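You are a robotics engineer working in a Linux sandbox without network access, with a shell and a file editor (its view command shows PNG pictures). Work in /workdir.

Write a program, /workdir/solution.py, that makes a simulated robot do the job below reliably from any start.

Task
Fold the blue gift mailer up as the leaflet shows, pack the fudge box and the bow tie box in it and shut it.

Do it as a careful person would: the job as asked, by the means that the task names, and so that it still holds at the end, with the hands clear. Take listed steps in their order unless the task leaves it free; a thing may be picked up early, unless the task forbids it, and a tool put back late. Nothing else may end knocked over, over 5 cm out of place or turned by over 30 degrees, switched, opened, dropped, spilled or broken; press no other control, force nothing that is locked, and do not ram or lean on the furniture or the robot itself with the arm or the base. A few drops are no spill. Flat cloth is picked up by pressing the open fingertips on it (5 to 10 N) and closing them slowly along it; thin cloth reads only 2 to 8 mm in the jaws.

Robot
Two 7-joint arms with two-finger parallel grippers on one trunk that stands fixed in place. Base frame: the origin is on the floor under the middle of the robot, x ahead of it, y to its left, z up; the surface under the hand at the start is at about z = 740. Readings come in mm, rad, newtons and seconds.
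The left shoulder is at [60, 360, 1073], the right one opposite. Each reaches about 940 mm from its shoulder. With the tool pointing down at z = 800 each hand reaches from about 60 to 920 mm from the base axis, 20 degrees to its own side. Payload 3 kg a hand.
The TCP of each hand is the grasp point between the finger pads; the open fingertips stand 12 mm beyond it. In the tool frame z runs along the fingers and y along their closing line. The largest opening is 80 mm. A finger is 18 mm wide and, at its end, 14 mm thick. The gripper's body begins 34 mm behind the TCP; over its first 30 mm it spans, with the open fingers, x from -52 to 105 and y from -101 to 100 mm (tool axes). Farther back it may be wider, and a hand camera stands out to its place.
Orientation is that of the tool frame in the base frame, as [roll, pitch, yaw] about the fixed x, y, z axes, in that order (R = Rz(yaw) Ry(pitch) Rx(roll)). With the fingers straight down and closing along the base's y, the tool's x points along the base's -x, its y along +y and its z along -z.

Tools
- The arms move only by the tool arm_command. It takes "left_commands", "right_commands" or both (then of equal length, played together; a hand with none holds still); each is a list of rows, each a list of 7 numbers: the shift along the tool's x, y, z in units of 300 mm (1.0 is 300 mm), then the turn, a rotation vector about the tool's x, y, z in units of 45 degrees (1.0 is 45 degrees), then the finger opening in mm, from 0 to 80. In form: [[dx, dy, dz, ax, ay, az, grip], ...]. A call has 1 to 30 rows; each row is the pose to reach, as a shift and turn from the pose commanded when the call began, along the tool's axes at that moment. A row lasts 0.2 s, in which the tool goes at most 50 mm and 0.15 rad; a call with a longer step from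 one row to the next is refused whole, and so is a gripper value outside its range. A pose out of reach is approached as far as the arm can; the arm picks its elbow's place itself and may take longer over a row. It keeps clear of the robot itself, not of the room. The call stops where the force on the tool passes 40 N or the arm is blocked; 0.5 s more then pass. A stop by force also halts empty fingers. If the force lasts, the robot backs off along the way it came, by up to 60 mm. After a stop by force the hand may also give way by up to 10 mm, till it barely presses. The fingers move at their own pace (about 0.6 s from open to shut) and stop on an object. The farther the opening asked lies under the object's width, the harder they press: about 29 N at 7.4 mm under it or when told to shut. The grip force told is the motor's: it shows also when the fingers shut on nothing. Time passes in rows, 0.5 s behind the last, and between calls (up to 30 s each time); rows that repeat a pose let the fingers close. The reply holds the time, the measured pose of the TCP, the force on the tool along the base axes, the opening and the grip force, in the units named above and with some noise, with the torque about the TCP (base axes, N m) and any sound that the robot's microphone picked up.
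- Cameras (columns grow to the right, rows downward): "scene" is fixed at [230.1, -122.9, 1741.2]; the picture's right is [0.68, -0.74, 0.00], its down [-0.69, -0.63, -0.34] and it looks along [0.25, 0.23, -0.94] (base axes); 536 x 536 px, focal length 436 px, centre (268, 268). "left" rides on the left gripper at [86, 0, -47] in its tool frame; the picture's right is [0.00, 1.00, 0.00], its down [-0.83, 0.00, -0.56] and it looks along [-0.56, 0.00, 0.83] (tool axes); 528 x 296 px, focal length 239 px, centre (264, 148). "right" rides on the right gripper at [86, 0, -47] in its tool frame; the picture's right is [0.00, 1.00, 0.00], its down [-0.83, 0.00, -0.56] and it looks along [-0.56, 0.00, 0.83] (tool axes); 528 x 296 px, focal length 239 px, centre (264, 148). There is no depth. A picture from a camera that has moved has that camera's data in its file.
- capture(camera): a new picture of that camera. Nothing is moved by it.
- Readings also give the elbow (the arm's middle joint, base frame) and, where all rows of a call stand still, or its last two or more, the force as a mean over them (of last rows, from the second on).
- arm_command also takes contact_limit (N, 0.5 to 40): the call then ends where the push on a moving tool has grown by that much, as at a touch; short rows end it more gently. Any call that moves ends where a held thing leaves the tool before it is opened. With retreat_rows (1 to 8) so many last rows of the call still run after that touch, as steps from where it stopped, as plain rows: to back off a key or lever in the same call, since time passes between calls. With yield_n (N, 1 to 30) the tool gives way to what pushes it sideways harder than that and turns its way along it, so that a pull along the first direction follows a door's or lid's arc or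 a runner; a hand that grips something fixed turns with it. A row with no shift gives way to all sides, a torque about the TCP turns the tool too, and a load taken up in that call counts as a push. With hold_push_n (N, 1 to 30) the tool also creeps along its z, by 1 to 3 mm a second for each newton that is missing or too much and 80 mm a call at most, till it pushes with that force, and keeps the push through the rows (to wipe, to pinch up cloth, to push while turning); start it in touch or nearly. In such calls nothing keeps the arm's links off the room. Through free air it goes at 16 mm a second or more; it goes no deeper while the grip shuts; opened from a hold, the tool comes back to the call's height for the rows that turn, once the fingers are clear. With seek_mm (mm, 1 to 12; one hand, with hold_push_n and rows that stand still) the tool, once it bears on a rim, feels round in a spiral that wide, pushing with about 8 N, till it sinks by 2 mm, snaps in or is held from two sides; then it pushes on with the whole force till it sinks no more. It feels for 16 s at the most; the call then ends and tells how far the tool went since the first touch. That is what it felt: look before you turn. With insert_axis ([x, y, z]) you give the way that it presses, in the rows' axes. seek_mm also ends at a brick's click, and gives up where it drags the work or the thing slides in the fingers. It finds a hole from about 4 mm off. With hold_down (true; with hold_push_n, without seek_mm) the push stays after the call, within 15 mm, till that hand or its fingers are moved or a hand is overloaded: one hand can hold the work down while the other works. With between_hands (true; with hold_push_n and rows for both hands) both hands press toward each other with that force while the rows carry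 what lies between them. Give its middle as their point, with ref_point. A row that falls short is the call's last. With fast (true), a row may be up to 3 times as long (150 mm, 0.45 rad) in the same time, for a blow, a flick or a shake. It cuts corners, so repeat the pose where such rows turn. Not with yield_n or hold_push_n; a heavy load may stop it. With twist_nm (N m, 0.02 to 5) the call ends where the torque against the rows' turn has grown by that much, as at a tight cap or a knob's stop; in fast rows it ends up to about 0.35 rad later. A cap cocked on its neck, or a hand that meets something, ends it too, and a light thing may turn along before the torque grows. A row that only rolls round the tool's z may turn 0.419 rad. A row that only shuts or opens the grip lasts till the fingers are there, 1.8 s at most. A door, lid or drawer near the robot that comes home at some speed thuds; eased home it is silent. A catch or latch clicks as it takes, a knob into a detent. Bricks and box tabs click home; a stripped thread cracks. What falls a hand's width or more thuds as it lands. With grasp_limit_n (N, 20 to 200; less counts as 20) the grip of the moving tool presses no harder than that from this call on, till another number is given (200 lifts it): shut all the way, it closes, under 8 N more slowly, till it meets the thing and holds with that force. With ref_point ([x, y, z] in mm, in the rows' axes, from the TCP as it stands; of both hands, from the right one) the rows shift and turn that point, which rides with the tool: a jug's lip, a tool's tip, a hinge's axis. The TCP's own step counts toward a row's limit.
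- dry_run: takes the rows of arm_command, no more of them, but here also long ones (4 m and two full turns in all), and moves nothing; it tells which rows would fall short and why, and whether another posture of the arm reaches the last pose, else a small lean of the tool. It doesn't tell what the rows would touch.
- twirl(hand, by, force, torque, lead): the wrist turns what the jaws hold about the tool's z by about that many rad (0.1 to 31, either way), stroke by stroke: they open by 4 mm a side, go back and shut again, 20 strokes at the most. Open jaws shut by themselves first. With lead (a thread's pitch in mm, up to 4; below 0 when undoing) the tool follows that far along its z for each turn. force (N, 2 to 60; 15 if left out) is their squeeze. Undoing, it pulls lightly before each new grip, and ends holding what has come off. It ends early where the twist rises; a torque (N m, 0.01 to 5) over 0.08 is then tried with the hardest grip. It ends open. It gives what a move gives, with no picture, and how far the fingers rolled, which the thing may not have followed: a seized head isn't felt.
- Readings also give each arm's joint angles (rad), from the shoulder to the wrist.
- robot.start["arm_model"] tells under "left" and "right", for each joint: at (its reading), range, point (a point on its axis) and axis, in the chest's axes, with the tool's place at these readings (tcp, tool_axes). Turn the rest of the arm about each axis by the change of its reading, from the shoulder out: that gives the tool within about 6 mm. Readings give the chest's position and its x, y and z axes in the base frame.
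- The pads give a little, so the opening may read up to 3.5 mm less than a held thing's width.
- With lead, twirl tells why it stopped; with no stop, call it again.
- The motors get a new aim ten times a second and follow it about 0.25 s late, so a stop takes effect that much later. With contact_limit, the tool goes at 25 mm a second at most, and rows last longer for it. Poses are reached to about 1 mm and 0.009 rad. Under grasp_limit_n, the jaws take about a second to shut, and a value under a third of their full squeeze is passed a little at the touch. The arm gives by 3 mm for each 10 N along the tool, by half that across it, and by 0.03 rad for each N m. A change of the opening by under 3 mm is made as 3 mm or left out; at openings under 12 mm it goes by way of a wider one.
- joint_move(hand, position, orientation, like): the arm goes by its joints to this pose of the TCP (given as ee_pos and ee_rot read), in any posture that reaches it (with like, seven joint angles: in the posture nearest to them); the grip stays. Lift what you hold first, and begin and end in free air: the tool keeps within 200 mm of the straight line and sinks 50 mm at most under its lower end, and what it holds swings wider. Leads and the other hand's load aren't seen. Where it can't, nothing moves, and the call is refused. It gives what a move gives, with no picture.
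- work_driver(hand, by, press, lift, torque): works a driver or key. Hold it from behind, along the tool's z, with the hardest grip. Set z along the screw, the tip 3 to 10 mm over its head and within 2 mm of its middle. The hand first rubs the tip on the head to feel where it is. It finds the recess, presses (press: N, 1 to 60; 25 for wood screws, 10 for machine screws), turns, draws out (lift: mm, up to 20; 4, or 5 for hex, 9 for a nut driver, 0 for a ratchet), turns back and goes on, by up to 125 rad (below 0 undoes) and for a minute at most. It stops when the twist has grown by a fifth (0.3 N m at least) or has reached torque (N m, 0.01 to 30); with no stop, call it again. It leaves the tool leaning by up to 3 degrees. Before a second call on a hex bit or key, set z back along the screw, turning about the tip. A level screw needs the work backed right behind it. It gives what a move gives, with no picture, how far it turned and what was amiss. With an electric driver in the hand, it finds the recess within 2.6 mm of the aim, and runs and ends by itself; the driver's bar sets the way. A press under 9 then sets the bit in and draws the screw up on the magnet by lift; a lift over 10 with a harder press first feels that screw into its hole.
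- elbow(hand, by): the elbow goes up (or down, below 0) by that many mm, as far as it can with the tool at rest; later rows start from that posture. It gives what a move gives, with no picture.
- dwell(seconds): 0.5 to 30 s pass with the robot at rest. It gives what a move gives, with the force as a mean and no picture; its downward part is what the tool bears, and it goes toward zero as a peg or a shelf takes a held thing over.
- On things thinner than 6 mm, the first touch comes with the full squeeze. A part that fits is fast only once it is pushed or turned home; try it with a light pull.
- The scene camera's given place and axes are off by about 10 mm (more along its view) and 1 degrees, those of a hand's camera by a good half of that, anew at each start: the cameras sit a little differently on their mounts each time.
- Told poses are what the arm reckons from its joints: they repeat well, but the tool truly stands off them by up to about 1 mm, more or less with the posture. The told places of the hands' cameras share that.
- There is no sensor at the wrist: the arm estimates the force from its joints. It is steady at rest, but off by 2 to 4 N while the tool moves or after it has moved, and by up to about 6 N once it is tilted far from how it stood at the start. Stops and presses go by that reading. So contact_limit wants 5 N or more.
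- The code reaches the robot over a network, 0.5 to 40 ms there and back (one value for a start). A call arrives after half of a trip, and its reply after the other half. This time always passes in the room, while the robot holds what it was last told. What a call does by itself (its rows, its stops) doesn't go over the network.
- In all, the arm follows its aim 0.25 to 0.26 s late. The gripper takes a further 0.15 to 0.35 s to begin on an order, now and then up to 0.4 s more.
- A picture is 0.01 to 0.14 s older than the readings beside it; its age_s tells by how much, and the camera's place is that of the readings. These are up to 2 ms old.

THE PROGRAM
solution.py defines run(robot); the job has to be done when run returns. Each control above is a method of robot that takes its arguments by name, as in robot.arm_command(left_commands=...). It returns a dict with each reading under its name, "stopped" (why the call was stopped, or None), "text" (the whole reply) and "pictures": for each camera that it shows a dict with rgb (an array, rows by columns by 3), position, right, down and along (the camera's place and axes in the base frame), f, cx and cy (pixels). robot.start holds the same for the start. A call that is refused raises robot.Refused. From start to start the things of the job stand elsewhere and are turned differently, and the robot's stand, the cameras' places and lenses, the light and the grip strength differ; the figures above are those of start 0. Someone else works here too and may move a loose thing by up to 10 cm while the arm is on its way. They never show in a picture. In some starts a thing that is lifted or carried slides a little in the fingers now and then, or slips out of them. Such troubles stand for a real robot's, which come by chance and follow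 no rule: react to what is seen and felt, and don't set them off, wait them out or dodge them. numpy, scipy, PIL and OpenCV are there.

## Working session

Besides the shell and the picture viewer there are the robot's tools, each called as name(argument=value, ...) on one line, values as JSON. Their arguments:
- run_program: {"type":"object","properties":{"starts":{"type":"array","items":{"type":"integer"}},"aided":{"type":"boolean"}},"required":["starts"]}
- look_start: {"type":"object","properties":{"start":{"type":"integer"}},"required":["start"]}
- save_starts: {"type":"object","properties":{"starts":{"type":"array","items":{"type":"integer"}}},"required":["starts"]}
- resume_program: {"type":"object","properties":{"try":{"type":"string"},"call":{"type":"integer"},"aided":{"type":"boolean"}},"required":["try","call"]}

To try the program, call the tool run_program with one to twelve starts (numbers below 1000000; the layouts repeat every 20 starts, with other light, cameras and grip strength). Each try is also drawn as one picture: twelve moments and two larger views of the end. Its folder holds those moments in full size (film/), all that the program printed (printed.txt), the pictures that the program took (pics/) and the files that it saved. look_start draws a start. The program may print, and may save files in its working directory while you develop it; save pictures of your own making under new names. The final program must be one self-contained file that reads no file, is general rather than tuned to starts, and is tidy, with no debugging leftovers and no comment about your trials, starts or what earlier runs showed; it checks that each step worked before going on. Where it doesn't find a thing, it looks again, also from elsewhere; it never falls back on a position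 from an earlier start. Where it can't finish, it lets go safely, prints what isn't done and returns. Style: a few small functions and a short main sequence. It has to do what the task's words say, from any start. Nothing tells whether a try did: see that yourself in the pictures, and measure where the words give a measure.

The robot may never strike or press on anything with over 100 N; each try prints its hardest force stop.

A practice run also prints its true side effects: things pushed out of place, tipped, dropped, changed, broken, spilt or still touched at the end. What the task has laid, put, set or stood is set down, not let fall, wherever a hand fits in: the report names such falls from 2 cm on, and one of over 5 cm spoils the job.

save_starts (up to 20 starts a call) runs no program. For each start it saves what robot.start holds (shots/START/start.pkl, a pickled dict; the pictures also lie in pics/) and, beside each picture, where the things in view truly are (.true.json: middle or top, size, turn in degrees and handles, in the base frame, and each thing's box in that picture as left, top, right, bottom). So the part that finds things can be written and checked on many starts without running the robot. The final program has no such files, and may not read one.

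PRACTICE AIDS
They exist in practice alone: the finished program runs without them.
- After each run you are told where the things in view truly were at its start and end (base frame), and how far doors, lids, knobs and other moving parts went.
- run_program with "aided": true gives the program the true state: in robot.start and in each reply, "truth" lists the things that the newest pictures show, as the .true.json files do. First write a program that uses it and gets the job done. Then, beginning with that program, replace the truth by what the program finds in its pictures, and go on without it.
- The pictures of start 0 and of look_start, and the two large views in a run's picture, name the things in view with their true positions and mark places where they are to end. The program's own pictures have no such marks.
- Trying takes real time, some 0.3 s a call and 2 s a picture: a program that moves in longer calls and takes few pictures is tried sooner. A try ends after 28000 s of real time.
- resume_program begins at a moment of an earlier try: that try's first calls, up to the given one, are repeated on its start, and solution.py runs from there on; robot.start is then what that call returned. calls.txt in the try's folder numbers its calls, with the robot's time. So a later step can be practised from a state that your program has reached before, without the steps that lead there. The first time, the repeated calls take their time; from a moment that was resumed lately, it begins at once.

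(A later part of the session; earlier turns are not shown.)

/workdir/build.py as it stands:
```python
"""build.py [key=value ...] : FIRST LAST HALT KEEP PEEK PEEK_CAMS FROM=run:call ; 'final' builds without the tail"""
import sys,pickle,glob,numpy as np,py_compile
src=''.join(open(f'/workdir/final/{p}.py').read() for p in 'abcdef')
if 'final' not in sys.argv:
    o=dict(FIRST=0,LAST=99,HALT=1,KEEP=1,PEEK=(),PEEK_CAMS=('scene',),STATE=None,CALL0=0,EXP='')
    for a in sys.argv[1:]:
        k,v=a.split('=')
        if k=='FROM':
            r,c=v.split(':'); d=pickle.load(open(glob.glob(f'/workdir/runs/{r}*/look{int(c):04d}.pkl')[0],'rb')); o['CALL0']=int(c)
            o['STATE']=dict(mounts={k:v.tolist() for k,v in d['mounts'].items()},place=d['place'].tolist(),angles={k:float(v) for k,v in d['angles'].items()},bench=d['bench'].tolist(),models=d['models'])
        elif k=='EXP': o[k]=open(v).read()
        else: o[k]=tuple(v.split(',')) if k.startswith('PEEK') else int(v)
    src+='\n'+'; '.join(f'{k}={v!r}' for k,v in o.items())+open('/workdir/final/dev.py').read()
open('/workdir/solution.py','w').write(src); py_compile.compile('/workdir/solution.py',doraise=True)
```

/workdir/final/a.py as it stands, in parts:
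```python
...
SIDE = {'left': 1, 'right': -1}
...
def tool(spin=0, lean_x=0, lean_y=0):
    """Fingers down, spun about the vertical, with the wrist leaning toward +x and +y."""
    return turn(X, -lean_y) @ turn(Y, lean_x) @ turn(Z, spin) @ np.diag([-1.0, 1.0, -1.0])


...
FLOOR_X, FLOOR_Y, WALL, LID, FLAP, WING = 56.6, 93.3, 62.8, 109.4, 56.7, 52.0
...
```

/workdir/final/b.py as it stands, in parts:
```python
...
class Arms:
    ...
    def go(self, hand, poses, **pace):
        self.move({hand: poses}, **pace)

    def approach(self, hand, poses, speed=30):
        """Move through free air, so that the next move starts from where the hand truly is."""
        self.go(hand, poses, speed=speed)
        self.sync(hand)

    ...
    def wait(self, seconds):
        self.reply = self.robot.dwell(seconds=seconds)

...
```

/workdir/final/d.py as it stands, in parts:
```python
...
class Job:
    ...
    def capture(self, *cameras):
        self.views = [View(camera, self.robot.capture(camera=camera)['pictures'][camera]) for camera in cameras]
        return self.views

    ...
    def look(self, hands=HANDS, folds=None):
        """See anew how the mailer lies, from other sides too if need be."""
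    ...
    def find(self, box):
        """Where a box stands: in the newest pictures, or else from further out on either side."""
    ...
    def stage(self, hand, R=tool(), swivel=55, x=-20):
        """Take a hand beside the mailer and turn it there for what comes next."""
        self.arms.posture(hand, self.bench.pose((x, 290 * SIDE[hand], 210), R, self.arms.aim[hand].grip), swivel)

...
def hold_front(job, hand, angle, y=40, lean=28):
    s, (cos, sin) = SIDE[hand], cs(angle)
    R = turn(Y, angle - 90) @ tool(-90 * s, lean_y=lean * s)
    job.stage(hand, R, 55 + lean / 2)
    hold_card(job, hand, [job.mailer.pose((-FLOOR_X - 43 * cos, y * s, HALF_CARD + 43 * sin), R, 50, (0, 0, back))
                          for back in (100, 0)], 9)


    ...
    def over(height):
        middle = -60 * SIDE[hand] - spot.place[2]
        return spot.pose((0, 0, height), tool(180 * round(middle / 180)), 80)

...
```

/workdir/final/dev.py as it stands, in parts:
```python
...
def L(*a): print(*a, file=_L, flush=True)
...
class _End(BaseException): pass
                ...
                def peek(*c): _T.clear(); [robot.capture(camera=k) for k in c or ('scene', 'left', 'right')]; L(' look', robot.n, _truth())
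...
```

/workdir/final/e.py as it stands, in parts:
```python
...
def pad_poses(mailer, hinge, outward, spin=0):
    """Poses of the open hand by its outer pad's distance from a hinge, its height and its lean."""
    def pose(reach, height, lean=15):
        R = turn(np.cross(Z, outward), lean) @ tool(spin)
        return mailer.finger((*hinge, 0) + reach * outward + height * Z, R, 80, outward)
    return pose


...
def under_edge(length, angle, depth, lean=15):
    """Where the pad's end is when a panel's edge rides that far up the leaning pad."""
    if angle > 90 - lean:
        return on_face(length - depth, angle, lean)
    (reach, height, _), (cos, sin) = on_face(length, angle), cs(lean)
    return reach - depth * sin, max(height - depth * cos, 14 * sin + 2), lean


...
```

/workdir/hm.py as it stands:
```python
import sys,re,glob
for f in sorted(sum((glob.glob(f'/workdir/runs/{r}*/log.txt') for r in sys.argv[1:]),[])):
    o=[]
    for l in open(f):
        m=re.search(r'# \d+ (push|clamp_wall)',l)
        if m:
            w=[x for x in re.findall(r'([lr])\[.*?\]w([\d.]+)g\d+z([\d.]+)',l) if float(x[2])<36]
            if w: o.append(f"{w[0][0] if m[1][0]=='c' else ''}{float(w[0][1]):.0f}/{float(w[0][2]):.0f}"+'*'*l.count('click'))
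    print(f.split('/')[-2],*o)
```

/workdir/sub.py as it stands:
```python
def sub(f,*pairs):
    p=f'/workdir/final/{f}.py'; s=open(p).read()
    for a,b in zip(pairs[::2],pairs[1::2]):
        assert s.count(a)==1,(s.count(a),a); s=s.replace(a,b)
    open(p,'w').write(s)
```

View /tmp/m.png

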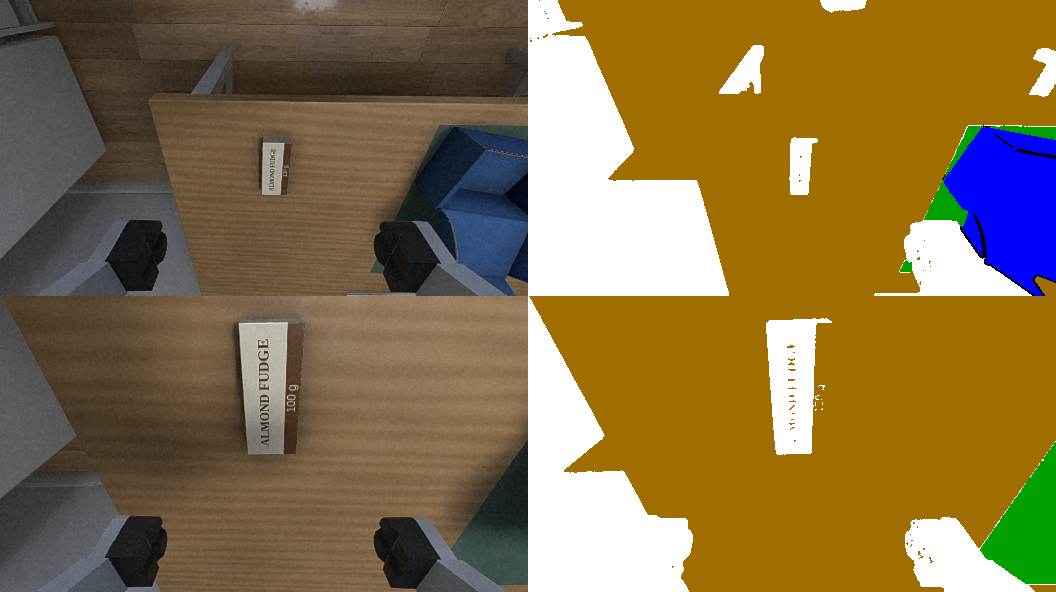

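```bash
cd /workdir && python3 - <<'E'
from sub import sub
sub('d','''    def over(height):
        middle = -60 * SIDE[hand] - spot.place[2]
        return spot.pose((0, 0, height), tool(180 * round(middle / 180)), 80)

    for _ in range(4):
        job.arms.go(hand, [over(250), over(140)], hold=1)
        job.capture('scene', hand)
        spot = job.find(box)
        if np.linalg.norm(job.arms.aim[hand].p - over(140).p) < 25:
            break
''','''    def over(height, aside=0):
        middle = -60 * SIDE[hand] - spot.place[2]
        return spot.pose((0, 0, height), tool(180 * round(middle / 180)), 80, (-aside, 0, 0))

    for _ in range(4):
        job.arms.go(hand, [over(250, 35), over(150, 35)], hold=1)
        job.capture('scene', hand)
        before, spot = spot, job.find(box)
        if np.linalg.norm(spot.origin - before.origin) < 25:
            break
''')
E
python3 build.py HALT=0 KEEP=0 && python3 fake.py | tail -3
```

```text
  lay the blank straight       reach 521 438 room 490 low 45 []
left [(-120, np.float64(-1.1)), (-60, np.float64(-0.1)), (0, np.float64(1.0)), (60, np.float64(2.0)), (120, np.float64(-3.2))]
right [(-120, np.float64(-3.2)), (-60, np.float64(2.0)), (0, np.float64(1.0)), (60, np.float64(-0.1)), (120, np.float64(-1.1))]
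```

run_program(starts=[21,22,43,25,27,28], aided=true)

```text
start 21: the program ran to its end; ended at 951 s after 538 calls; force stops 0; side effects: none; picture: runs/094_start21/film.png
truly, at the start (base frame, mm): blue gift mailer middle [513.0, -2.0, 741.0], turned -106.0 degrees; fudge box middle [547.0, -395.0, 749.0], turned 121.0 degrees; blue gift mailer inside top [517.0, -4.0, 743.0], turned -106.0 degrees; bow tie box middle [547.0, 296.0, 749.0], turned 93.0 degrees; blue gift mailer left front ear middle [462.0, 132.0, 741.0], turned to -0.0 degrees (shut 90.0, open 0.0); blue gift mailer left inner wall middle [567.0, 184.0, 741.0], turned to 0.0 degrees (shut 90.0, open 0.0); blue gift mailer left wall top middle [558.0, 151.0, 741.0], turned to 0.0 degrees (shut 90.0, open 0.0); blue gift mailer left outer wall middle [548.0, 118.0, 741.0], turned to -0.0 degrees (shut 90.0, open 0.0); blue gift mailer right inner wall middle [459.0, -189.0, 741.0], turned to 0.0 degrees (shut 90.0, open 0.0); blue gift mailer right wall top middle [469.0, -156.0, 741.0], turned to 0.0 degrees (shut 90.0, open 0.0); blue gift mailer right outer wall middle [478.0, -123.0, 741.0], turned to -0.0 degrees (shut 90.0, open 0.0); blue gift mailer right back ear middle [564.0, -137.0, 741.0], turned to 0.0 degrees (shut 90.0, open 0.0); blue gift mailer front wall middle [429.0, 22.0, 741.0], turned to 0.0 degrees (shut 90.0, open 0.0); blue gift mailer left back ear middle [628.0, 84.0, 741.0], turned to 0.0 degrees (shut 90.0, open 0.0); blue gift mailer right front ear middle [398.0, -89.0, 741.0], turned to -0.0 degrees (shut 90.0, open 0.0); blue gift mailer right lid wing middle [652.0, -152.0, 741.0], turned to 0.0 degrees (shut 90.0, open 0.0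)
truly, at the end (base frame, mm): blue gift mailer middle [441.0, 10.0, 741.0], turned -90.0 degrees; fudge box middle [547.0, -395.0, 749.0], turned 121.0 degrees; blue gift mailer inside top [445.0, 10.0, 743.0], turned -90.0 degrees; bow tie box middle [471.0, 343.0, 749.0], turned -180.0 degrees; blue gift mailer left lid wing middle [500.0, 115.0, 860.0], turned to 0.3 degrees (shut 90.0, open 0.0); blue gift mailer left inner wall middle [441.0, 160.0, 782.0], turned to 87.9 degrees (shut 90.0, open 0.0); blue gift mailer right lid wing middle [494.0, -95.0, 860.0], turned to 15.2 degrees (shut 90.0, open 0.0); blue gift mailer right wall top middle [441.0, -81.0, 805.0], turned to 87.9 degrees (shut 90.0, open 0.0); blue gift mailer left outer wall middle [441.0, 134.0, 746.0], turned to 8.0 degrees (shut 90.0, open 0.0); blue gift mailer left front ear middle [410.0, 104.0, 771.0], turned to 78.9 degrees (shut 90.0, open 0.0); blue gift mailer left back ear middle [474.0, 106.0, 772.0], turned to 74.4 degrees (shut 90.0, open 0.0); blue gift mailer right outer wall middle [441.0, -84.0, 773.0], turned to 89.6 degrees (shut 90.0, open 0.0); blue gift mailer right inner wall middle [441.0, -77.0, 774.0], turned to 91.4 degrees (shut 90.0, open 0.0); blue gift mailer tuck flap middle [501.0, 10.0, 942.0], turned to 0.3 degrees (shut 90.0, open 0.0); blue gift mailer lid middle [500.0, 10.0, 859.0], turned to 0.5 degrees (shut 90.0, open 0.0); blue gift mailer front wall middle [385.0, 10.0, 773.0], turned to 91.2 degrees (shut 90.0, open 0.0)
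truly, parts that move: blue gift mailer left front ear turns from 90 (shut) to 0 (open) degrees: -0 at the start, -7.7 to 136.1 on the way, 78.9 at the end; blue gift mailer left inner wall turns from 90 (shut) to 0 (open) degrees: 0 at the start, 0 to 146.2 on the way, 87.9 at the end; blue gift mailer left wall top turns from 90 (shut) to 0 (open) degrees: 0 at the start, -0.5 to 36.5 on the way, 16.7 at the end; blue gift mailer left outer wall turns from 90 (shut) to 0 (open) degrees: -0 at the start, -0.1 to 11.5 on the way, 8 at the end; blue gift mailer right inner wall turns from 90 (shut) to 0 (open) degrees: 0 at the start, 0 to 121.9 on the way, 91.4 at the end; blue gift mailer right wall top turns from 90 (shut) to 0 (open) degrees: 0 at the start, -0.5 to 89.3 on the way, 87.9 at the end; blue gift mailer right outer wall turns from 90 (shut) to 0 (open) degrees: -0 at the start, -0 to 93.5 on the way, 89.6 at the end; blue gift mailer right back ear turns from 90 (shut) to 0 (open) degrees: 0 at the start, -1.1 to 133.8 on the way, 89.5 at the end
Trouble while trying to fold and lock the left side: the tabs did not click
Trouble while trying to fold and lock the left side: the tabs did not click
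Trouble while trying to fold and lock the left side: the tabs did not click
Trouble while trying to fold and lock the left side: the tabs did not click
Stopped: could not fold and lock the left side

start 22: the program ran to its end; ended at 1097 s after 622 calls; force stops 1, the hardest at 45 N; side effects: none; picture: runs/094_start22/film.png
truly, at the start (base frame, mm): blue gift mailer middle [488.0, 8.0, 741.0], turned -117.0 degrees; fudge box middle [451.0, -329.0, 749.0], turned 45.0 degrees; blue gift mailer inside top [491.0, 6.0, 743.0], turned -117.0 degrees; bow tie box middle [455.0, 265.0, 749.0], turned -144.0 degrees; blue gift mailer right lid wing middle [597.0, -165.0, 741.0], turned to 0.0 degrees (shut 90.0, open 0.0); blue gift mailer left inner wall middle [575.0, 181.0, 741.0], turned to 0.0 degrees (shut 90.0, open 0.0); blue gift mailer left wall top middle [559.0, 151.0, 741.0], turned to 0.0 degrees (shut 90.0, open 0.0); blue gift mailer right back ear middle [514.0, -134.0, 741.0], turned to 0.0 degrees (shut 90.0, open 0.0); blue gift mailer left outer wall middle [544.0, 120.0, 741.0], turned to -0.0 degrees (shut 90.0, open 0.0); blue gift mailer tuck flap middle [718.0, -107.0, 741.0], turned to 0.0 degrees (shut 90.0, open 0.0); blue gift mailer left front ear middle [462.0, 149.0, 741.0], turned to -0.0 degrees (shut 90.0, open 0.0); blue gift mailer lid middle [644.0, -70.0, 741.0], turned to -0.0 degrees (shut 90.0, open 0.0); blue gift mailer left back ear middle [617.0, 72.0, 741.0], turned to 0.0 degrees (shut 90.0, open 0.0); blue gift mailer right inner wall middle [401.0, -166.0, 741.0], turned to 0.0 degrees (shut 90.0, open 0.0); blue gift mailer right wall top middle [416.0, -135.0, 741.0], turned to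 0.0 degrees (shut 90.0, open 0.0); blue gift mailer back wall middle [567.0, -32.0, 741.0], turned to -0.0 degrees (shut 90.0, open 0.0)
truly, at the end (base frame, mm): blue gift mailer right wall top middle [344.0, -73.0, 805.0], turned to 88.6 degrees (shut 90.0, open 0.0); blue gift mailer right lid wing middle [349.0, -67.0, 780.0], turned to 89.0 degrees (shut 90.0, open 0.0); blue gift mailer right outer wall middle [342.0, -75.0, 773.0], turned to 89.6 degrees (shut 90.0, open 0.0); blue gift mailer left wall top middle [445.0, 77.0, 804.0], turned to 93.6 degrees (shut 90.0, open 0.0); blue gift mailer right inner wall middle [346.0, -69.0, 774.0], turned to 90.7 degrees (shut 90.0, open 0.0); blue gift mailer lid middle [395.0, 2.0, 803.0], turned to 90.6 degrees (shut 90.0, open 0.0); blue gift mailer front wall middle [347.0, 34.0, 773.0], turned to 89.3 degrees (shut 90.0, open 0.0); blue gift mailer tuck flap middle [350.0, 32.0, 773.0], turned to 89.0 degrees (shut 90.0, open 0.0); blue gift mailer left lid wing middle [441.0, 70.0, 780.0], turned to 89.0 degrees (shut 90.0, open 0.0); blue gift mailer left inner wall middle [443.0, 74.0, 773.0], turned to 85.8 degrees (shut 90.0, open 0.0); blue gift mailer left outer wall middle [447.0, 80.0, 773.0], turned to 89.6 degrees (shut 90.0, open 0.0); blue gift mailer back wall middle [441.0, -29.0, 773.0], turned to 91.1 degrees (shut 90.0, open 0.0)
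truly, parts that move: blue gift mailer right lid wing turns from 90 (shut) to 0 (open) degrees: 0 at the start, -3.3 to 148.1 on the way, 89 at the end; blue gift mailer left inner wall turns from 90 (shut) to 0 (open) degrees: 0 at the start, 0 to 100.4 on the way, 85.8 at the end; blue gift mailer left wall top turns from 90 (shut) to 0 (open) degrees: 0 at the start, -0.4 to 98 on the way, 93.6 at the end; blue gift mailer right back ear turns from 90 (shut) to 0 (open) degrees: 0 at the start, -1.1 to 134 on the way, 89.5 at the end; blue gift mailer left outer wall turns from 90 (shut) to 0 (open) degrees: -0 at the start, -0.2 to 90.4 on the way, 89.6 at the end; blue gift mailer tuck flap turns from 90 (shut) to 0 (open) degrees: 0 at the start, -0.8 to 115.9 on the way, 89 at the end; blue gift mailer left front ear turns from 90 (shut) to 0 (open) degrees: -0 at the start, -4.9 to 136.5 on the way, 89.5 at the end; blue gift mailer lid turns from 90 (shut) to 0 (open) degrees: -0 at the start, -112.7 to 90.6 on the way, 90.6 at the end
Trouble while trying to lay the blank straight: the fingers came down on the bow tie box
Trouble while trying to fold and lock the left side: the tabs did not click
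Trouble while trying to lower the lid: stopped in row 30 (right hand): the force on the tool passed its limit at 45 N (the readings are from after the stop); the commanded pose is now the measured one
done

start 43: the program ran to its end; ended at 922 s after 535 calls; force stops 0; side effects: none; picture: runs/094_start43/film.png
truly, at the start (base frame, mm): blue gift mailer middle [424.0, -82.0, 741.0], turned -76.0 degrees; fudge box middle [415.0, -450.0, 749.0], turned 57.0 degrees; blue gift mailer inside top [428.0, -81.0, 743.0], turned -76.0 degrees; bow tie box middle [388.0, 256.0, 749.0], turned 179.0 degrees; blue gift mailer left lid wing middle [568.0, 62.0, 741.0], turned to 0.0 degrees (shut 90.0, open 0.0); blue gift mailer right inner wall middle [470.0, -270.0, 741.0], turned to 0.0 degrees (shut 90.0, open 0.0); blue gift mailer right wall top middle [462.0, -237.0, 741.0], turned to 0.0 degrees (shut 90.0, open 0.0); blue gift mailer right outer wall middle [454.0, -203.0, 741.0], turned to -0.0 degrees (shut 90.0, open 0.0); blue gift mailer right front ear middle [367.0, -214.0, 741.0], turned to -0.0 degrees (shut 90.0, open 0.0); blue gift mailer left back ear middle [480.0, 50.0, 741.0], turned to 0.0 degrees (shut 90.0, open 0.0); blue gift mailer tuck flap middle [674.0, -20.0, 741.0], turned to 0.0 degrees (shut 90.0, open 0.0); blue gift mailer lid middle [593.0, -40.0, 741.0], turned to -0.0 degrees (shut 90.0, open 0.0); blue gift mailer right back ear middle [536.0, -173.0, 741.0], turned to 0.0 degrees (shut 90.0, open 0.0); blue gift mailer back wall middle [509.0, -61.0, 741.0], turned to -0.0 degrees (shut 90.0, open 0.0); blue gift mailer front wall middle [339.0, -103.0, 741.0], turned to 0.0 degrees (shut 90.0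, open 0.0); blue gift mailer left wall top middle [386.0, 73.0, 741.0], turned to 0.0 degrees (shut 90.0, open 0.0)
truly, at the end (base frame, mm): blue gift mailer left wall top middle [429.0, 86.0, 805.0], turned to 87.8 degrees (shut 90.0, open 0.0); blue gift mailer right wall top middle [430.0, -94.0, 805.0], turned to 88.7 degrees (shut 90.0, open 0.0); blue gift mailer left lid wing middle [429.0, 78.0, 780.0], turned to 89.0 degrees (shut 90.0, open 0.0); blue gift mailer right lid wing middle [431.0, -86.0, 779.0], turned to 89.0 degrees (shut 90.0, open 0.0); blue gift mailer left outer wall middle [429.0, 90.0, 773.0], turned to 89.6 degrees (shut 90.0, open 0.0); blue gift mailer left inner wall middle [429.0, 82.0, 774.0], turned to 91.5 degrees (shut 90.0, open 0.0); blue gift mailer right outer wall middle [430.0, -98.0, 773.0], turned to 89.6 degrees (shut 90.0, open 0.0); blue gift mailer right inner wall middle [430.0, -90.0, 774.0], turned to 90.6 degrees (shut 90.0, open 0.0); blue gift mailer lid middle [430.0, -4.0, 803.0], turned to 90.6 degrees (shut 90.0, open 0.0); blue gift mailer tuck flap middle [376.0, -4.0, 773.0], turned to 89.0 degrees (shut 90.0, open 0.0); blue gift mailer front wall middle [373.0, -4.0, 773.0], turned to 89.2 degrees (shut 90.0, open 0.0); blue gift mailer back wall middle [485.0, -3.0, 773.0], turned to 91.2 degrees (shut 90.0, open 0.0)
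truly, parts that move: blue gift mailer left lid wing turns from 90 (shut) to 0 (open) degrees: 0 at the start, 0 to 147.5 on the way, 89 at the end; blue gift mailer right inner wall turns from 90 (shut) to 0 (open) degrees: 0 at the start, 0 to 121.8 on the way, 90.6 at the end; blue gift mailer right wall top turns from 90 (shut) to 0 (open) degrees: 0 at the start, -0.4 to 90 on the way, 88.7 at the end; blue gift mailer right outer wall turns from 90 (shut) to 0 (open) degrees: -0 at the start, -0 to 94.1 on the way, 89.6 at the end; blue gift mailer right front ear turns from 90 (shut) to 0 (open) degrees: -0 at the start, -6 to 137.7 on the way, 89.5 at the end; blue gift mailer left back ear turns from 90 (shut) to 0 (open) degrees: 0 at the start, -3.7 to 134.1 on the way, 89.5 at the end; blue gift mailer tuck flap turns from 90 (shut) to 0 (open) degrees: 0 at the start, -0.8 to 116.2 on the way, 89 at the end; blue gift mailer lid turns from 90 (shut) to 0 (open) degrees: -0 at the start, -112.3 to 90.6 on the way, 90.6 at the end
done

start 25: the program ran to its end; ended at 929 s after 534 calls; force stops 0; side effects: none; picture: runs/094_start25/film.png
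truly, at the start (base frame, mm): blue gift mailer middle [440.0, -50.0, 741.0], turned -79.0 degrees; fudge box middle [471.0, -379.0, 749.0], turned 122.0 degrees; blue gift mailer inside top [444.0, -50.0, 743.0], turned -79.0 degrees; bow tie box middle [454.0, 330.0, 749.0], turned -56.0 degrees; blue gift mailer left lid wing middle [593.0, 85.0, 741.0], turned to 0.0 degrees (shut 90.0, open 0.0); blue gift mailer left back ear middle [504.0, 79.0, 741.0], turned to 0.0 degrees (shut 90.0, open 0.0); blue gift mailer right back ear middle [546.0, -147.0, 741.0], turned to 0.0 degrees (shut 90.0, open 0.0); blue gift mailer right inner wall middle [476.0, -241.0, 741.0], turned to 0.0 degrees (shut 90.0, open 0.0); blue gift mailer right wall top middle [470.0, -207.0, 741.0], turned to 0.0 degrees (shut 90.0, open 0.0); blue gift mailer right lid wing middle [631.0, -122.0, 741.0], turned to 0.0 degrees (shut 90.0, open 0.0); blue gift mailer lid middle [612.0, -18.0, 741.0], turned to -0.0 degrees (shut 90.0, open 0.0); blue gift mailer right outer wall middle [463.0, -173.0, 741.0], turned to -0.0 degrees (shut 90.0, open 0.0); blue gift mailer tuck flap middle [693.0, -3.0, 741.0], turned to 0.0 degrees (shut 90.0, open 0.0); blue gift mailer left inner wall middle [404.0, 141.0, 741.0], turned to 0.0 degrees (shut 90.0, open 0.0); blue gift mailer left wall top middle [411.0, 107.0, 741.0], turned to 0.0 degrees (shut 90.0, open 0.0); blue gift mailer back wall middle [527.0, -34.0, 741.0], turned to -0.0 degrees (shut 90.0, open 0.0)
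truly, at the end (base frame, mm): blue gift mailer left wall top middle [429.0, 85.0, 805.0], turned to 88.1 degrees (shut 90.0, open 0.0); blue gift mailer right wall top middle [428.0, -96.0, 805.0], turned to 88.5 degrees (shut 90.0, open 0.0); blue gift mailer left lid wing middle [430.0, 77.0, 780.0], turned to 89.0 degrees (shut 90.0, open 0.0); blue gift mailer right lid wing middle [428.0, -88.0, 780.0], turned to 89.0 degrees (shut 90.0, open 0.0); blue gift mailer left outer wall middle [429.0, 88.0, 773.0], turned to 89.6 degrees (shut 90.0, open 0.0); blue gift mailer right outer wall middle [428.0, -99.0, 773.0], turned to 89.6 degrees (shut 90.0, open 0.0); blue gift mailer left inner wall middle [429.0, 81.0, 774.0], turned to 91.2 degrees (shut 90.0, open 0.0); blue gift mailer right inner wall middle [428.0, -92.0, 774.0], turned to 90.9 degrees (shut 90.0, open 0.0); blue gift mailer lid middle [429.0, -6.0, 803.0], turned to 90.0 degrees (shut 90.0, open 0.0); blue gift mailer tuck flap middle [375.0, -5.0, 774.0], turned to 89.6 degrees (shut 90.0, open 0.0); blue gift mailer front wall middle [372.0, -5.0, 773.0], turned to 89.3 degrees (shut 90.0, open 0.0); blue gift mailer back wall middle [485.0, -6.0, 773.0], turned to 91.0 degrees (shut 90.0, open 0.0)
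truly, parts that move: blue gift mailer left lid wing turns from 90 (shut) to 0 (open) degrees: 0 at the start, 0 to 147.6 on the way, 89 at the end; blue gift mailer left back ear turns from 90 (shut) to 0 (open) degrees: 0 at the start, -4.2 to 129.1 on the way, 89.5 at the end; blue gift mailer right back ear turns from 90 (shut) to 0 (open) degrees: 0 at the start, -1 to 129.5 on the way, 89.5 at the end; blue gift mailer right inner wall turns from 90 (shut) to 0 (open) degrees: 0 at the start, 0 to 128 on the way, 90.9 at the end; blue gift mailer right wall top turns from 90 (shut) to 0 (open) degrees: 0 at the start, -0.4 to 89.8 on the way, 88.5 at the end; blue gift mailer right lid wing turns from 90 (shut) to 0 (open) degrees: 0 at the start, -3.5 to 148 on the way, 89 at the end; blue gift mailer lid turns from 90 (shut) to 0 (open) degrees: -0 at the start, -114 to 90 on the way, 90 at the end; blue gift mailer right outer wall turns from 90 (shut) to 0 (open) degrees: -0 at the start, -0 to 90.5 on the way, 89.6 at the end
done

start 27: the program ran to its end; ended at 912 s after 533 calls; force stops 0; side effects: none; picture: runs/094_start27/film.png
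truly, at the start (base frame, mm): blue gift mailer middle [519.0, 3.0, 741.0], turned -81.0 degrees; fudge box middle [550.0, -272.0, 749.0], turned -144.0 degrees; blue gift mailer inside top [523.0, 3.0, 743.0], turned -81.0 degrees; bow tie box middle [505.0, 345.0, 749.0], turned -176.0 degrees; blue gift mailer right wall top middle [545.0, -155.0, 741.0], turned to 0.0 degrees (shut 90.0, open 0.0); blue gift mailer right inner wall middle [550.0, -189.0, 741.0], turned to 0.0 degrees (shut 90.0, open 0.0); blue gift mailer right front ear middle [452.0, -125.0, 741.0], turned to -0.0 degrees (shut 90.0, open 0.0); blue gift mailer right outer wall middle [539.0, -121.0, 741.0], turned to -0.0 degrees (shut 90.0, open 0.0); blue gift mailer left inner wall middle [488.0, 194.0, 741.0], turned to 0.0 degrees (shut 90.0, open 0.0); blue gift mailer left wall top middle [493.0, 160.0, 741.0], turned to 0.0 degrees (shut 90.0, open 0.0); blue gift mailer left outer wall middle [499.0, 126.0, 741.0], turned to -0.0 degrees (shut 90.0, open 0.0); blue gift mailer right back ear middle [623.0, -97.0, 741.0], turned to 0.0 degrees (shut 90.0, open 0.0); blue gift mailer front wall middle [433.0, -11.0, 741.0], turned to 0.0 degrees (shut 90.0, open 0.0); blue gift mailer left back ear middle [586.0, 130.0, 741.0], turned to 0.0 degrees (shut 90.0, open 0.0); blue gift mailer left front ear middle [415.0, 102.0, 741.0], turned to -0.0 degrees (shut 90.0, open 0.0); blue gift mailer back wall middle [606.0, 17.0, 741.0], turned to -0.0 degrees (shut 90.0, open 0.0)
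truly, at the end (base frame, mm): blue gift mailer left wall top middle [454.0, 90.0, 804.0], turned to 91.1 degrees (shut 90.0, open 0.0); blue gift mailer right wall top middle [458.0, -91.0, 805.0], turned to 88.8 degrees (shut 90.0, open 0.0); blue gift mailer left lid wing middle [455.0, 82.0, 779.0], turned to 89.0 degrees (shut 90.0, open 0.0); blue gift mailer right lid wing middle [459.0, -83.0, 779.0], turned to 89.0 degrees (shut 90.0, open 0.0); blue gift mailer left outer wall middle [454.0, 93.0, 773.0], turned to 89.6 degrees (shut 90.0, open 0.0); blue gift mailer right outer wall middle [458.0, -94.0, 773.0], turned to 89.6 degrees (shut 90.0, open 0.0); blue gift mailer left inner wall middle [454.0, 86.0, 773.0], turned to 88.2 degrees (shut 90.0, open 0.0); blue gift mailer right inner wall middle [458.0, -87.0, 774.0], turned to 90.6 degrees (shut 90.0, open 0.0); blue gift mailer lid middle [456.0, 0.0, 803.0], turned to 90.9 degrees (shut 90.0, open 0.0); blue gift mailer front wall middle [399.0, -2.0, 773.0], turned to 89.2 degrees (shut 90.0, open 0.0); blue gift mailer tuck flap middle [402.0, -2.0, 773.0], turned to 88.7 degrees (shut 90.0, open 0.0); blue gift mailer back wall middle [512.0, 1.0, 773.0], turned to 91.2 degrees (shut 90.0, open 0.0)
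truly, parts that move: blue gift mailer right wall top turns from 90 (shut) to 0 (open) degrees: 0 at the start, -0.3 to 90 on the way, 88.8 at the end; blue gift mailer right inner wall turns from 90 (shut) to 0 (open) degrees: 0 at the start, 0 to 121.9 on the way, 90.6 at the end; blue gift mailer right front ear turns from 90 (shut) to 0 (open) degrees: -0 at the start, -6.6 to 141 on the way, 89.5 at the end; blue gift mailer right outer wall turns from 90 (shut) to 0 (open) degrees: -0 at the start, -0 to 93.3 on the way, 89.6 at the end; blue gift mailer left inner wall turns from 90 (shut) to 0 (open) degrees: 0 at the start, 0 to 103.7 on the way, 88.2 at the end; blue gift mailer left wall top turns from 90 (shut) to 0 (open) degrees: 0 at the start, -0.4 to 98.6 on the way, 91.1 at the end; blue gift mailer left outer wall turns from 90 (shut) to 0 (open) degrees: -0 at the start, -0.1 to 90.4 on the way, 89.6 at the end; blue gift mailer right back ear turns from 90 (shut) to 0 (open) degrees: 0 at the start, -1.1 to 132.3 on the way, 89.5 at the end
done

start 28: the program ran to its end; ended at 785 s after 475 calls; force stops 4, the hardest at 50 N; side effects: none; picture: runs/094_start28/film.png
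truly, at the start (base frame, mm): blue gift mailer middle [428.0, -54.0, 741.0], turned -89.0 degrees; fudge box middle [421.0, -389.0, 749.0], turned 80.0 degrees; blue gift mailer inside top [432.0, -54.0, 743.0], turned -89.0 degrees; bow tie box middle [427.0, 271.0, 749.0], turned 61.0 degrees; blue gift mailer left lid wing middle [601.0, 54.0, 741.0], turned to 0.0 degrees (shut 90.0, open 0.0); gift mailer leaflet middle [848.0, 24.0, 873.0], turned -86.0 degrees; blue gift mailer left back ear middle [512.0, 62.0, 741.0], turned to 0.0 degrees (shut 90.0, open 0.0); blue gift mailer right inner wall middle [431.0, -248.0, 741.0], turned to 0.0 degrees (shut 90.0, open 0.0); blue gift mailer lid middle [602.0, -51.0, 741.0], turned to -0.0 degrees (shut 90.0, open 0.0); blue gift mailer right wall top middle [431.0, -214.0, 741.0], turned to 0.0 degrees (shut 90.0, open 0.0); blue gift mailer tuck flap middle [685.0, -49.0, 741.0], turned to 0.0 degrees (shut 90.0, open 0.0); blue gift mailer right outer wall middle [430.0, -179.0, 741.0], turned to -0.0 degrees (shut 90.0, open 0.0); blue gift mailer right back ear middle [517.0, -168.0, 741.0], turned to 0.0 degrees (shut 90.0, open 0.0); blue gift mailer back wall middle [516.0, -53.0, 741.0], turned to -0.0 degrees (shut 90.0, open 0.0); blue gift mailer left wall top middle [425.0, 106.0, 741.0], turned to 0.0 degrees (shut 90.0, open 0.0); blue gift mailer left outer wall middle [425.0, 71.0, 741.0], turned to -0.0 degrees (shut 90.0, open 0.0)
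truly, at the end (base frame, mm): blue gift mailer middle [472.0, -138.0, 741.0], turned -80.0 degrees; fudge box middle [421.0, -389.0, 749.0], turned 80.0 degrees; blue gift mailer inside top [476.0, -137.0, 743.0], turned -80.0 degrees; bow tie box middle [450.0, 342.0, 749.0], turned 180.0 degrees; blue gift mailer right lid wing middle [545.0, -231.0, 860.0], turned to 15.4 degrees (shut 90.0, open 0.0); blue gift mailer right wall top middle [488.0, -227.0, 805.0], turned to 88.5 degrees (shut 90.0, open 0.0); blue gift mailer right front ear middle [456.0, -233.0, 772.0], turned to 89.5 degrees (shut 90.0, open 0.0); blue gift mailer tuck flap middle [536.0, -127.0, 942.0], turned to -0.3 degrees (shut 90.0, open 0.0); blue gift mailer right outer wall middle [488.0, -230.0, 773.0], turned to 89.5 degrees (shut 90.0, open 0.0); blue gift mailer right inner wall middle [487.0, -223.0, 774.0], turned to 90.9 degrees (shut 90.0, open 0.0); blue gift mailer lid middle [532.0, -127.0, 859.0], turned to -0.1 degrees (shut 90.0, open 0.0); blue gift mailer right back ear middle [520.0, -221.0, 773.0], turned to 89.5 degrees (shut 90.0, open 0.0); blue gift mailer front wall middle [416.0, -148.0, 773.0], turned to 88.7 degrees (shut 90.0, open 0.0); blue gift mailer back wall middle [529.0, -128.0, 773.0], turned to 87.7 degrees (shut 90.0, open 0.0); blue gift mailer left lid wing middle [513.0, -24.0, 860.0], turned to 0.3 degrees (shut 90.0, open 0.0); blue gift mailer left front ear middle [423.0, -51.0, 772.0], turned to 78.6 degrees (shut 90.0, open 0.0)
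truly, parts that move: blue gift mailer left lid wing turns from 90 (shut) to 0 (open) degrees: 0 at the start, 0 to 0.3 on the way, 0.3 at the end; blue gift mailer left back ear turns from 90 (shut) to 0 (open) degrees: 0 at the start, -3.7 to 129.4 on the way, 76.1 at the end; blue gift mailer right inner wall turns from 90 (shut) to 0 (open) degrees: 0 at the start, 0 to 125.6 on the way, 90.9 at the end; blue gift mailer lid turns from 90 (shut) to 0 (open) degrees: -0 at the start, -0.9 to 14.1 on the way, -0.1 at the end; blue gift mailer right wall top turns from 90 (shut) to 0 (open) degrees: 0 at the start, -0.3 to 89.7 on the way, 88.5 at the end; blue gift mailer tuck flap turns from 90 (shut) to 0 (open) degrees: 0 at the start, -0.9 to 2.6 on the way, -0.3 at the end; blue gift mailer right outer wall turns from 90 (shut) to 0 (open) degrees: -0 at the start, -0 to 91.9 on the way, 89.5 at the end; blue gift mailer right back ear turns from 90 (shut) to 0 (open) degrees: 0 at the start, -1.1 to 131.2 on the way, 89.5 at the end
Trouble while trying to fold and lock the left side: stopped in row 8 (left hand): the force on the tool passed its limit at 48 N (the readings are from after the stop); the commanded pose is now the measured one
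Trouble while trying to fold and lock the left side: stopped in row 9 (left hand): the force on the tool passed its limit at 49 N (the readings are from after the stop); the commanded pose is now the measured one
Trouble while trying to fold and lock the left side: stopped in row 9 (left hand): the force on the tool passed its limit at 50 N (the readings are from after the stop); the commanded pose is now the measured one
Trouble while trying to fold and lock the left side: stopped in row 9 (left hand): the force on the tool passed its limit at 46 N (the readings are from after the stop); the commanded pose is now the measured one
Stopped: could not fold and lock the left side
```

```bash
cd /workdir && python3 lg.py 094 | cut -c1-260 | head -64
```

```text
094_start21 bench [450.  -0.  -0.] 0:50 1:102 2:127 3:152 4:184 5:215 6:228 7:250 8:312 9!:366 9!:420 9!:474 9!:528 | err [(-1.4, 1.6), (-0.9, 2.6), (-0.6, 0.6)] misfit 0.23
    # 347 push:279<press_home:981<fold_second_side:1017 l[1, -1, 25]w10.3g0z12.7 r[2, 1, 10]w3.0g32z43.3 
    TROUBLE the tabs did not click 
    [452.0, 1.0] 1 t0 ba=88 fr=90 Lbe=80 Lfe=88 Lli=146 Lwa=5 Lri=28 Rbe=90 Rli=91 Rwi=15 Rwa=90 Rri=88
    look 366 [0.21, 0.11] err [1.6, 1.2, -0.2] [450.0, 3.0] 1 t0 ba=88 fr=91 Lbe=74 Lfe=79 Lli=88 Lwa=8 Lri=17 Rbe=90 Rli=91 Rwi=15 Rwa=90 Rri=88 | off: fr-4 Lbe+11 Lli-73 Lwa-9 Lri-22 Rwa-5
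    # 401 push:279<press_home:981<fold_second_side:1017 l[0, 1, 26]w10.5g0z12.9 r[2, 0, 14]w3.0g32z42.1 
    TROUBLE the tabs did not click 
    [448.0, 4.0] 1 t0 ba=88 fr=90 Lbe=80 Lfe=89 Lli=146 Lwa=5 Lri=28 Rbe=90 Rli=91 Rwi=15 Rwa=90 Rri=88
    look 420 [0.2, 0.11] err [0.1, 1.4, 0.6] [446.0, 4.0] 0 t0 ba=88 fr=91 Lbe=74 Lfe=78 Lli=88 Lwa=8 Lri=17 Rli=91 Rwi=15 Rwa=90 Rri=88 | off: Lbe+13 Lli-79 Lwa-4 Lri-27 Rwa-5
    # 455 push:279<press_home:981<fold_second_side:1017 l[1, 3, 26]w10.7g0z12.7 r[1, -1, 12]w3.1g32z43.4 
    TROUBLE the tabs did not click 
    [445.0, 3.0] 0 t0 ba=88 fr=91 Lbe=80 Lfe=88 Lli=146 Lwa=5 Lri=28 Rli=91 Rwi=15 Rwa=90 Rri=88
    look 474 [0.22, 0.11] err [0.3, 0.7, -0.0] [444.0, 7.0] 0 t0 ba=88 fr=91 Lbe=74 Lfe=79 Lli=88 Lwa=8 Lri=17 Rli=91 Rwi=15 Rwa=90 Rri=88 | off: Lbe+14 Lli-85 Lri-31 Rwa-5
    # 509 push:279<press_home:981<fold_second_side:1017 l[3, 2, 27]w10.7g0z12.7 r[3, 0, 12]w3.0g32z40.9 
    TROUBLE the tabs did not click 
    [443.0, 7.0] 0 t0 ba=89 fr=90 Lbe=80 Lfe=88 Lli=146 Lwa=6 Lri=28 Rli=91 Rwi=15 Rwa=90 Rri=88
    look 528 [0.25, 0.11] err [0.5, 0.9, 0.2] [441.0, 10.0] 0 t0 ba=89 fr=91 Lbe=74 Lfe=79 Lli=88 Lwa=8 Lri=17 Rli=91 Rwi=15 Rwa=90 Rri=88 | off: Lbe+14 Lli-92 Lwa+6 Lri-35 Rwa-6
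    STEP 9 fold and lock the left side FAILED call 528 t 936 
    STOPPED could not fold and lock the left side 
    
094_start22 bench [450.  -0.  -0.] 0!:54 0:97 1:148 2:172 3:196 4:228 5:260 6:273 7:296 8:355 9:410 10:437 11:465 12:493 13:520 14:544 15!:575 15:598 16:622 | err [(-1.0, 1.6), (-1.6, 1.1), (-0.4, 0.7)] misfit 0.03
    # 37 lower:650<pick_up:673<set_aside:689 l[0, 2, 1]w80.0g0z18.4 r[-1, -1, 0]w80.0g0z254.8  stopped in row 10 (left hand): the force on the tool change 
    TROUBLE the fingers came down on the bow tie box 
    [488.0, 8.0] -27 t0
    look 54 [0.02] err [-0.2, -0.9, 0.3] [488.0, 8.0] -27 t0  | off:
    # 391 push:279<press_home:981<fold_second_side:1017 l[-1, 5, 25]w10.4g0z19.8 r[1, 0, 12]w2.9g43z42.7 
    TROUBLE the tabs did not click 
    [461.0, -2.0] 1 t0 ba=89 fr=88 Lbe=90 Lfe=90 Lli=88 Lwa=90 Lri=92 Rli=91 Rwi=15 Rwa=90 Rri=89
    # 556 lower_lid:1113 l[3, 3, 2]w44.0g0z65.1 r[2, -2, 3]w49.8g0z122.0  stopped in row 30 (right hand): the force on the tool passed its limit at 45 N ( 
    TROUBLE stopped in row 30 (right hand): the force on the tool passed its limit at 45 N (the readings are from after the stop); the commanded pose is n 
    [400.0, -4.0] -31 t0 ba=91 fr=90 Lli=85 Lwi=85 Lwa=90 Lri=95 li=29 Rfe=90 Rli=91 Rwi=85 Rwa=90 Rri=89 fl=63
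    look 575 [0.83, 0.95, 0.01, 0.52] err [1.0, -0.9, -0.3] [395.0, 2.0] -34 t0 ba=91 fr=90 Lli=86 Lwi=85 Lwa=90 Lri=94 li=8 Rfe=90 Rli=91 Rwi=85 Rwa=90 Rri=89 fl=63 | off: Lli+3 Lri-5
094_start25 bench [439.  -0.  -0.] 0:53 1:104 2:128 3:153 4:184 5:215 6:228 7:250 8:308 9:352 10:380 11:407 12:435 13:462 14:486 15:510 16:534 | err [(-2.1, 0.3), (-1.2, 0.4), (-0.5, 0.6)] misfit 0.03
094_start27 bench [450.  -0.  -0.] 0:53 1:105 2:129 3:153 4:184 5:216 6:229 7:251 8:310 9:355 10:382 11:409 12:437 13:464 14:485 15:509 16:533 | err [(-1.0, 1.3), (-1.0, 1.8), (-0.6, 0.8)] misfit 0.03
094_start28 bench [428.  -0.  -0.] 0:53 1:104 2:128 3:152 4:184 5:215 6:228 7:252 8:310 9!:349 9!:387 9!:426 9!:465 | err [(-1.5, 1.7), (-0.2, 1.0), (-0.5, 0.7)] misfit 0.2
    # 330 roll_liner:956<fold_second_side:1016 l[1, 1, 1]w67.4g1z71.5 r[-1, -4, 0]w2.9g30z42.9  stopped in row 8 (left hand): the force on the tool passed 
    TROUBLE stopped in row 8 (left hand): the force on the tool passed its limit at 48 N (the readings are from after the stop); the commanded pose is now 
    [435.0, -5.0] 1 t0 ba=88 fr=88 Lbe=81 Lfe=82 Lli=2 Lwa=34 Lri=116 Rbe=90 Rfe=90 Rli=91 Rwa=90 Rri=89
    look 349 [0.16, 0.14] err [1.2, 0.3, 0.1] [441.0, -31.0] 4 t0 fr=88 Lfe=79 Lri=69 Rbe=90 Rfe=90 Rli=91 Rwi=15 Rwa=90 Rri=89 | off: Lri-82
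    # 368 roll_liner:956<fold_second_side:1016 l[0, 4, 4]w61.1g1z70.3 r[-1, -4, 1]w2.9g30z43.0  stopped in row 9 (left hand): the force on the tool passed 
    TROUBLE stopped in row 9 (left hand): the force on the tool passed its limit at 49 N (the readings are from after the stop); the commanded pose is now 
    [443.0, -40.0] 3 t0 ba=88 fr=89 Lbe=82 Lfe=83 Lli=-4 Lwa=35 Lri=121 Rbe=90 Rli=91 Rwa=90 Rri=88
    look 387 [0.21, 0.14] err [0.8, 0.2, 0.4] [450.0, -69.0] 6 t0 fr=89 Lfe=78 Lri=73 Rbe=90 Rli=91 Rwi=15 Rwa=90 Rri=88 | off: fr-3 Lri-85
    # 407 roll_liner:956<fold_second_side:1016 l[-1, 4, 4]w55.5g1z71.1 r[0, -3, 0]w2.9g30z41.7  stopped in row 9 (left hand): the force on the tool passed 
    TROUBLE stopped in row 9 (left hand): the force on the tool passed its limit at 50 N (the readings are from after the stop); the commanded pose is now 
    [453.0, -77.0] 5 t0 ba=88 fr=88 Lbe=82 Lfe=82 Lli=-4 Lwa=35 Lri=121 Rbe=90 Rfe=90 Rli=91 Rwa=90 Rri=88
    look 426 [0.2, 0.13] err [1.7, 0.2, 0.4] [460.0, -104.0] 8 t0 fr=88 Lfe=78 Lri=76 Rbe=90 Rfe=90 Rli=91 Rwi=15 Rwa=90 Rri=88 | off: Lri-90
    # 446 roll_liner:956<fold_second_side:1016 l[0, 6, 5]w60.8g1z70.0 r[-2, -6, 2]w2.9g30z42.1  stopped in row 9 (left hand): the force on the tool passed 
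    TROUBLE stopped in row 9 (left hand): the force on the tool passed its limit at 46 N (the readings are from after the stop); the commanded pose is now 
    [464.0, -113.0] 7 t0 ba=88 fr=89 Lbe=81 Lfe=83 Lli=-5 Lwa=34 Lri=122 Rbe=90 Rli=91 Rwa=90 Rri=88
    look 465 [0.21, 0.12] err [1.0, 0.7, 0.6] [472.0, -138.0] 10 t0 fr=89 Lfe=79 Lri=78 Rbe=90 Rfe=90 Rli=91 Rwi=15 Rwa=90 Rri=88 | off: Lli-5 Lri-94
    STEP 9 fold and lock the left side FAILED call 465 t 771 
    STOPPED could not fold and lock the left side 
    
094_start43 bench [425.  -0.  -0.] 0:53 1:105 2:129 3:153 4:185 5:216 6:229 7:251 8:311 9:353 10:380 11:408 12:436 13:463 14:487 15:511 16:535 | err [(-0.8, 2.1), (-2.1, 0.2), (-0.6, 0.7)] misfit 0.03
```

```bash
cd /workdir && cat > x1.py <<'E'
hold_front(job, 'right', 88)
job.look(['left'])
job.stage('left')
hand='left'
pad = pad_poses(job.mailer, (-12, FLOOR_Y), Y)
arms.go(hand, [pad(145, 90, 28)])
arms.approach(hand, [pad(138, 9, 28)], speed=15)
A=[*range(7, 26, 3), *range(28, 71, 4), *range(75, 103, 5)]
for i in range(0,len(A),2):
    arms.go(hand, [pad(*under_edge(124, a, np.interp(a, (7, 55), (10, 28)), np.interp(a, (45, 90), (28, 15)))) for a in A[i:i+2]], speed=10)
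    L('A',A[i:i+2]); peek('scene','left')
arms.wait(2)
arms.go(hand, [pad(95, 100), pad(110, 150)])
peek()
E
cat > side.py <<'E'
import sys,glob,re
for r in sys.argv[1:]:
  f=None
  for l in open(glob.glob(f'/workdir/runs/{r}*/log.txt')[0]):
    if l.startswith('  #'): f=re.sub(', ',',',' '.join(re.findall(r'[lr]\[.*?z\S+',l))); n=l.split()[1]; tail=l[l.rfind('z'):].split(' ',1)[1].strip()[:60]
    elif l.startswith('A'): print(l.strip(),end=' ')
    elif l.startswith((' look','TROUBLE')): print(n,f,' '.join(re.findall(r'\b(?:[LR](?:wa|ri|li)|fr|ba)=\S+',l)),tail)
E
python3 hm.py 094 | cut -c1-220 | head -30; python3 build.py FROM=094_start21:312 EXP=x1.py
```

```text
094_start21 r9/28 9/23 11/22 9/22 11/20** 20/20 l6/26 6/13 10/13 8/13 10/13 6/13 10/13 6/13 10/13 6/13 10/13 l6/26 6/13 10/13 6/13 10/13 7/13 10/13 6/13 10/13 8/13 10/13 l6/26 6/13 9/13 6/13 10/13 6/13 9/13 6/13 10/13 7/
094_start22 r10/26 9/21** 11/20 20/20 l19/31 l10/30** 10/20 11/20 10/20 11/20 9/20 11/20 10/20 11/20 9/20 10/20
094_start25 r10/27 9/21 11/20** 20/20 l10/26 10/21** 11/20 20/20
094_start27 r10/29 10/20** 11/20 20/20 l20/31 l17/30 l10/29 10/20** 11/20 20/20
094_start28 r11/28 9/21** 11/20 20/20
094_start43 r16/28 r10/26 10/20** 11/20 20/20 l11/26 10/21** 11/20 20/20
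```

resume_program(try="094_start21", call=312, aided=true)

```text
start 21: the program ran to its end; ended at 580 s after 56 calls; force stops 0; side effects: post box front is still touched; picture: runs/095_start21/film.png
truly, at the start (base frame, mm): blue gift mailer middle [513.0, -2.0, 741.0], turned -106.0 degrees; fudge box middle [547.0, -395.0, 749.0], turned 121.0 degrees; blue gift mailer inside top [517.0, -4.0, 743.0], turned -106.0 degrees; bow tie box middle [547.0, 296.0, 749.0], turned 93.0 degrees; blue gift mailer left front ear middle [462.0, 132.0, 741.0], turned to -0.0 degrees (shut 90.0, open 0.0); blue gift mailer left inner wall middle [567.0, 184.0, 741.0], turned to 0.0 degrees (shut 90.0, open 0.0); blue gift mailer left wall top middle [558.0, 151.0, 741.0], turned to 0.0 degrees (shut 90.0, open 0.0); blue gift mailer left outer wall middle [548.0, 118.0, 741.0], turned to -0.0 degrees (shut 90.0, open 0.0); blue gift mailer right inner wall middle [459.0, -189.0, 741.0], turned to 0.0 degrees (shut 90.0, open 0.0); blue gift mailer right wall top middle [469.0, -156.0, 741.0], turned to 0.0 degrees (shut 90.0, open 0.0); blue gift mailer right outer wall middle [478.0, -123.0, 741.0], turned to -0.0 degrees (shut 90.0, open 0.0); blue gift mailer right back ear middle [564.0, -137.0, 741.0], turned to 0.0 degrees (shut 90.0, open 0.0); blue gift mailer front wall middle [429.0, 22.0, 741.0], turned to 0.0 degrees (shut 90.0, open 0.0); blue gift mailer left back ear middle [628.0, 84.0, 741.0], turned to 0.0 degrees (shut 90.0, open 0.0); blue gift mailer right front ear middle [398.0, -89.0, 741.0], turned to -0.0 degrees (shut 90.0, open 0.0); blue gift mailer right lid wing middle [652.0, -152.0, 741.0], turned to 0.0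 degrees (shut 90.0, open 0.0)
truly, at the end (base frame, mm): blue gift mailer middle [453.0, 0.0, 742.0], turned -89.0 degrees; fudge box middle [547.0, -395.0, 749.0], turned 121.0 degrees; blue gift mailer inside top [457.0, 0.0, 743.0], turned -89.0 degrees; bow tie box middle [472.0, 342.0, 749.0], turned 180.0 degrees; blue gift mailer front wall middle [395.0, -1.0, 773.0], turned to 88.3 degrees (shut 90.0, open 0.0); blue gift mailer right inner wall middle [454.0, -87.0, 774.0], turned to 89.8 degrees (shut 90.0, open 0.0); blue gift mailer right wall top middle [454.0, -90.0, 805.0], turned to 89.6 degrees (shut 90.0, open 0.0); blue gift mailer right outer wall middle [454.0, -94.0, 773.0], turned to 89.5 degrees (shut 90.0, open 0.0); blue gift mailer right back ear middle [487.0, -90.0, 773.0], turned to 89.5 degrees (shut 90.0, open 0.0); blue gift mailer left lid wing middle [511.0, 106.0, 860.0], turned to 0.3 degrees (shut 90.0, open 0.0); blue gift mailer back wall middle [510.0, 1.0, 773.0], turned to 87.6 degrees (shut 90.0, open 0.0); blue gift mailer lid middle [513.0, 1.0, 860.0], turned to 1.1 degrees (shut 90.0, open 0.0); blue gift mailer left inner wall middle [449.0, 185.0, 771.0], turned to 18.3 degrees (shut 90.0, open 0.0); blue gift mailer right lid wing middle [508.0, -104.0, 860.0], turned to 16.5 degrees (shut 90.0, open 0.0); blue gift mailer left front ear middle [418.0, 95.0, 772.0], turned to 75.8 degrees (shut 90.0, open 0.0); blue gift mailer left wall top middle [450.0, 159.0, 749.0], turned to 18.9 degrees (shut 90.0, open 0.0)
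truly, parts that move: blue gift mailer left front ear turns from 90 (shut) to 0 (open) degrees: -0 at the start, -9.2 to 132.5 on the way, 75.8 at the end; blue gift mailer left inner wall turns from 90 (shut) to 0 (open) degrees: 0 at the start, 0 to 41.7 on the way, 18.3 at the end; blue gift mailer left wall top turns from 90 (shut) to 0 (open) degrees: 0 at the start, -0.5 to 45.7 on the way, 18.9 at the end; blue gift mailer left outer wall turns from 90 (shut) to 0 (open) degrees: -0 at the start, -0 to 21.9 on the way, 5.2 at the end; blue gift mailer right inner wall turns from 90 (shut) to 0 (open) degrees: 0 at the start, 0 to 120.8 on the way, 89.8 at the end; blue gift mailer right wall top turns from 90 (shut) to 0 (open) degrees: 0 at the start, -0.7 to 90.7 on the way, 89.6 at the end; blue gift mailer right outer wall turns from 90 (shut) to 0 (open) degrees: -0 at the start, -0 to 93.3 on the way, 89.5 at the end; blue gift mailer right back ear turns from 90 (shut) to 0 (open) degrees: 0 at the start, -1.1 to 134.2 on the way, 89.5 at the end
```

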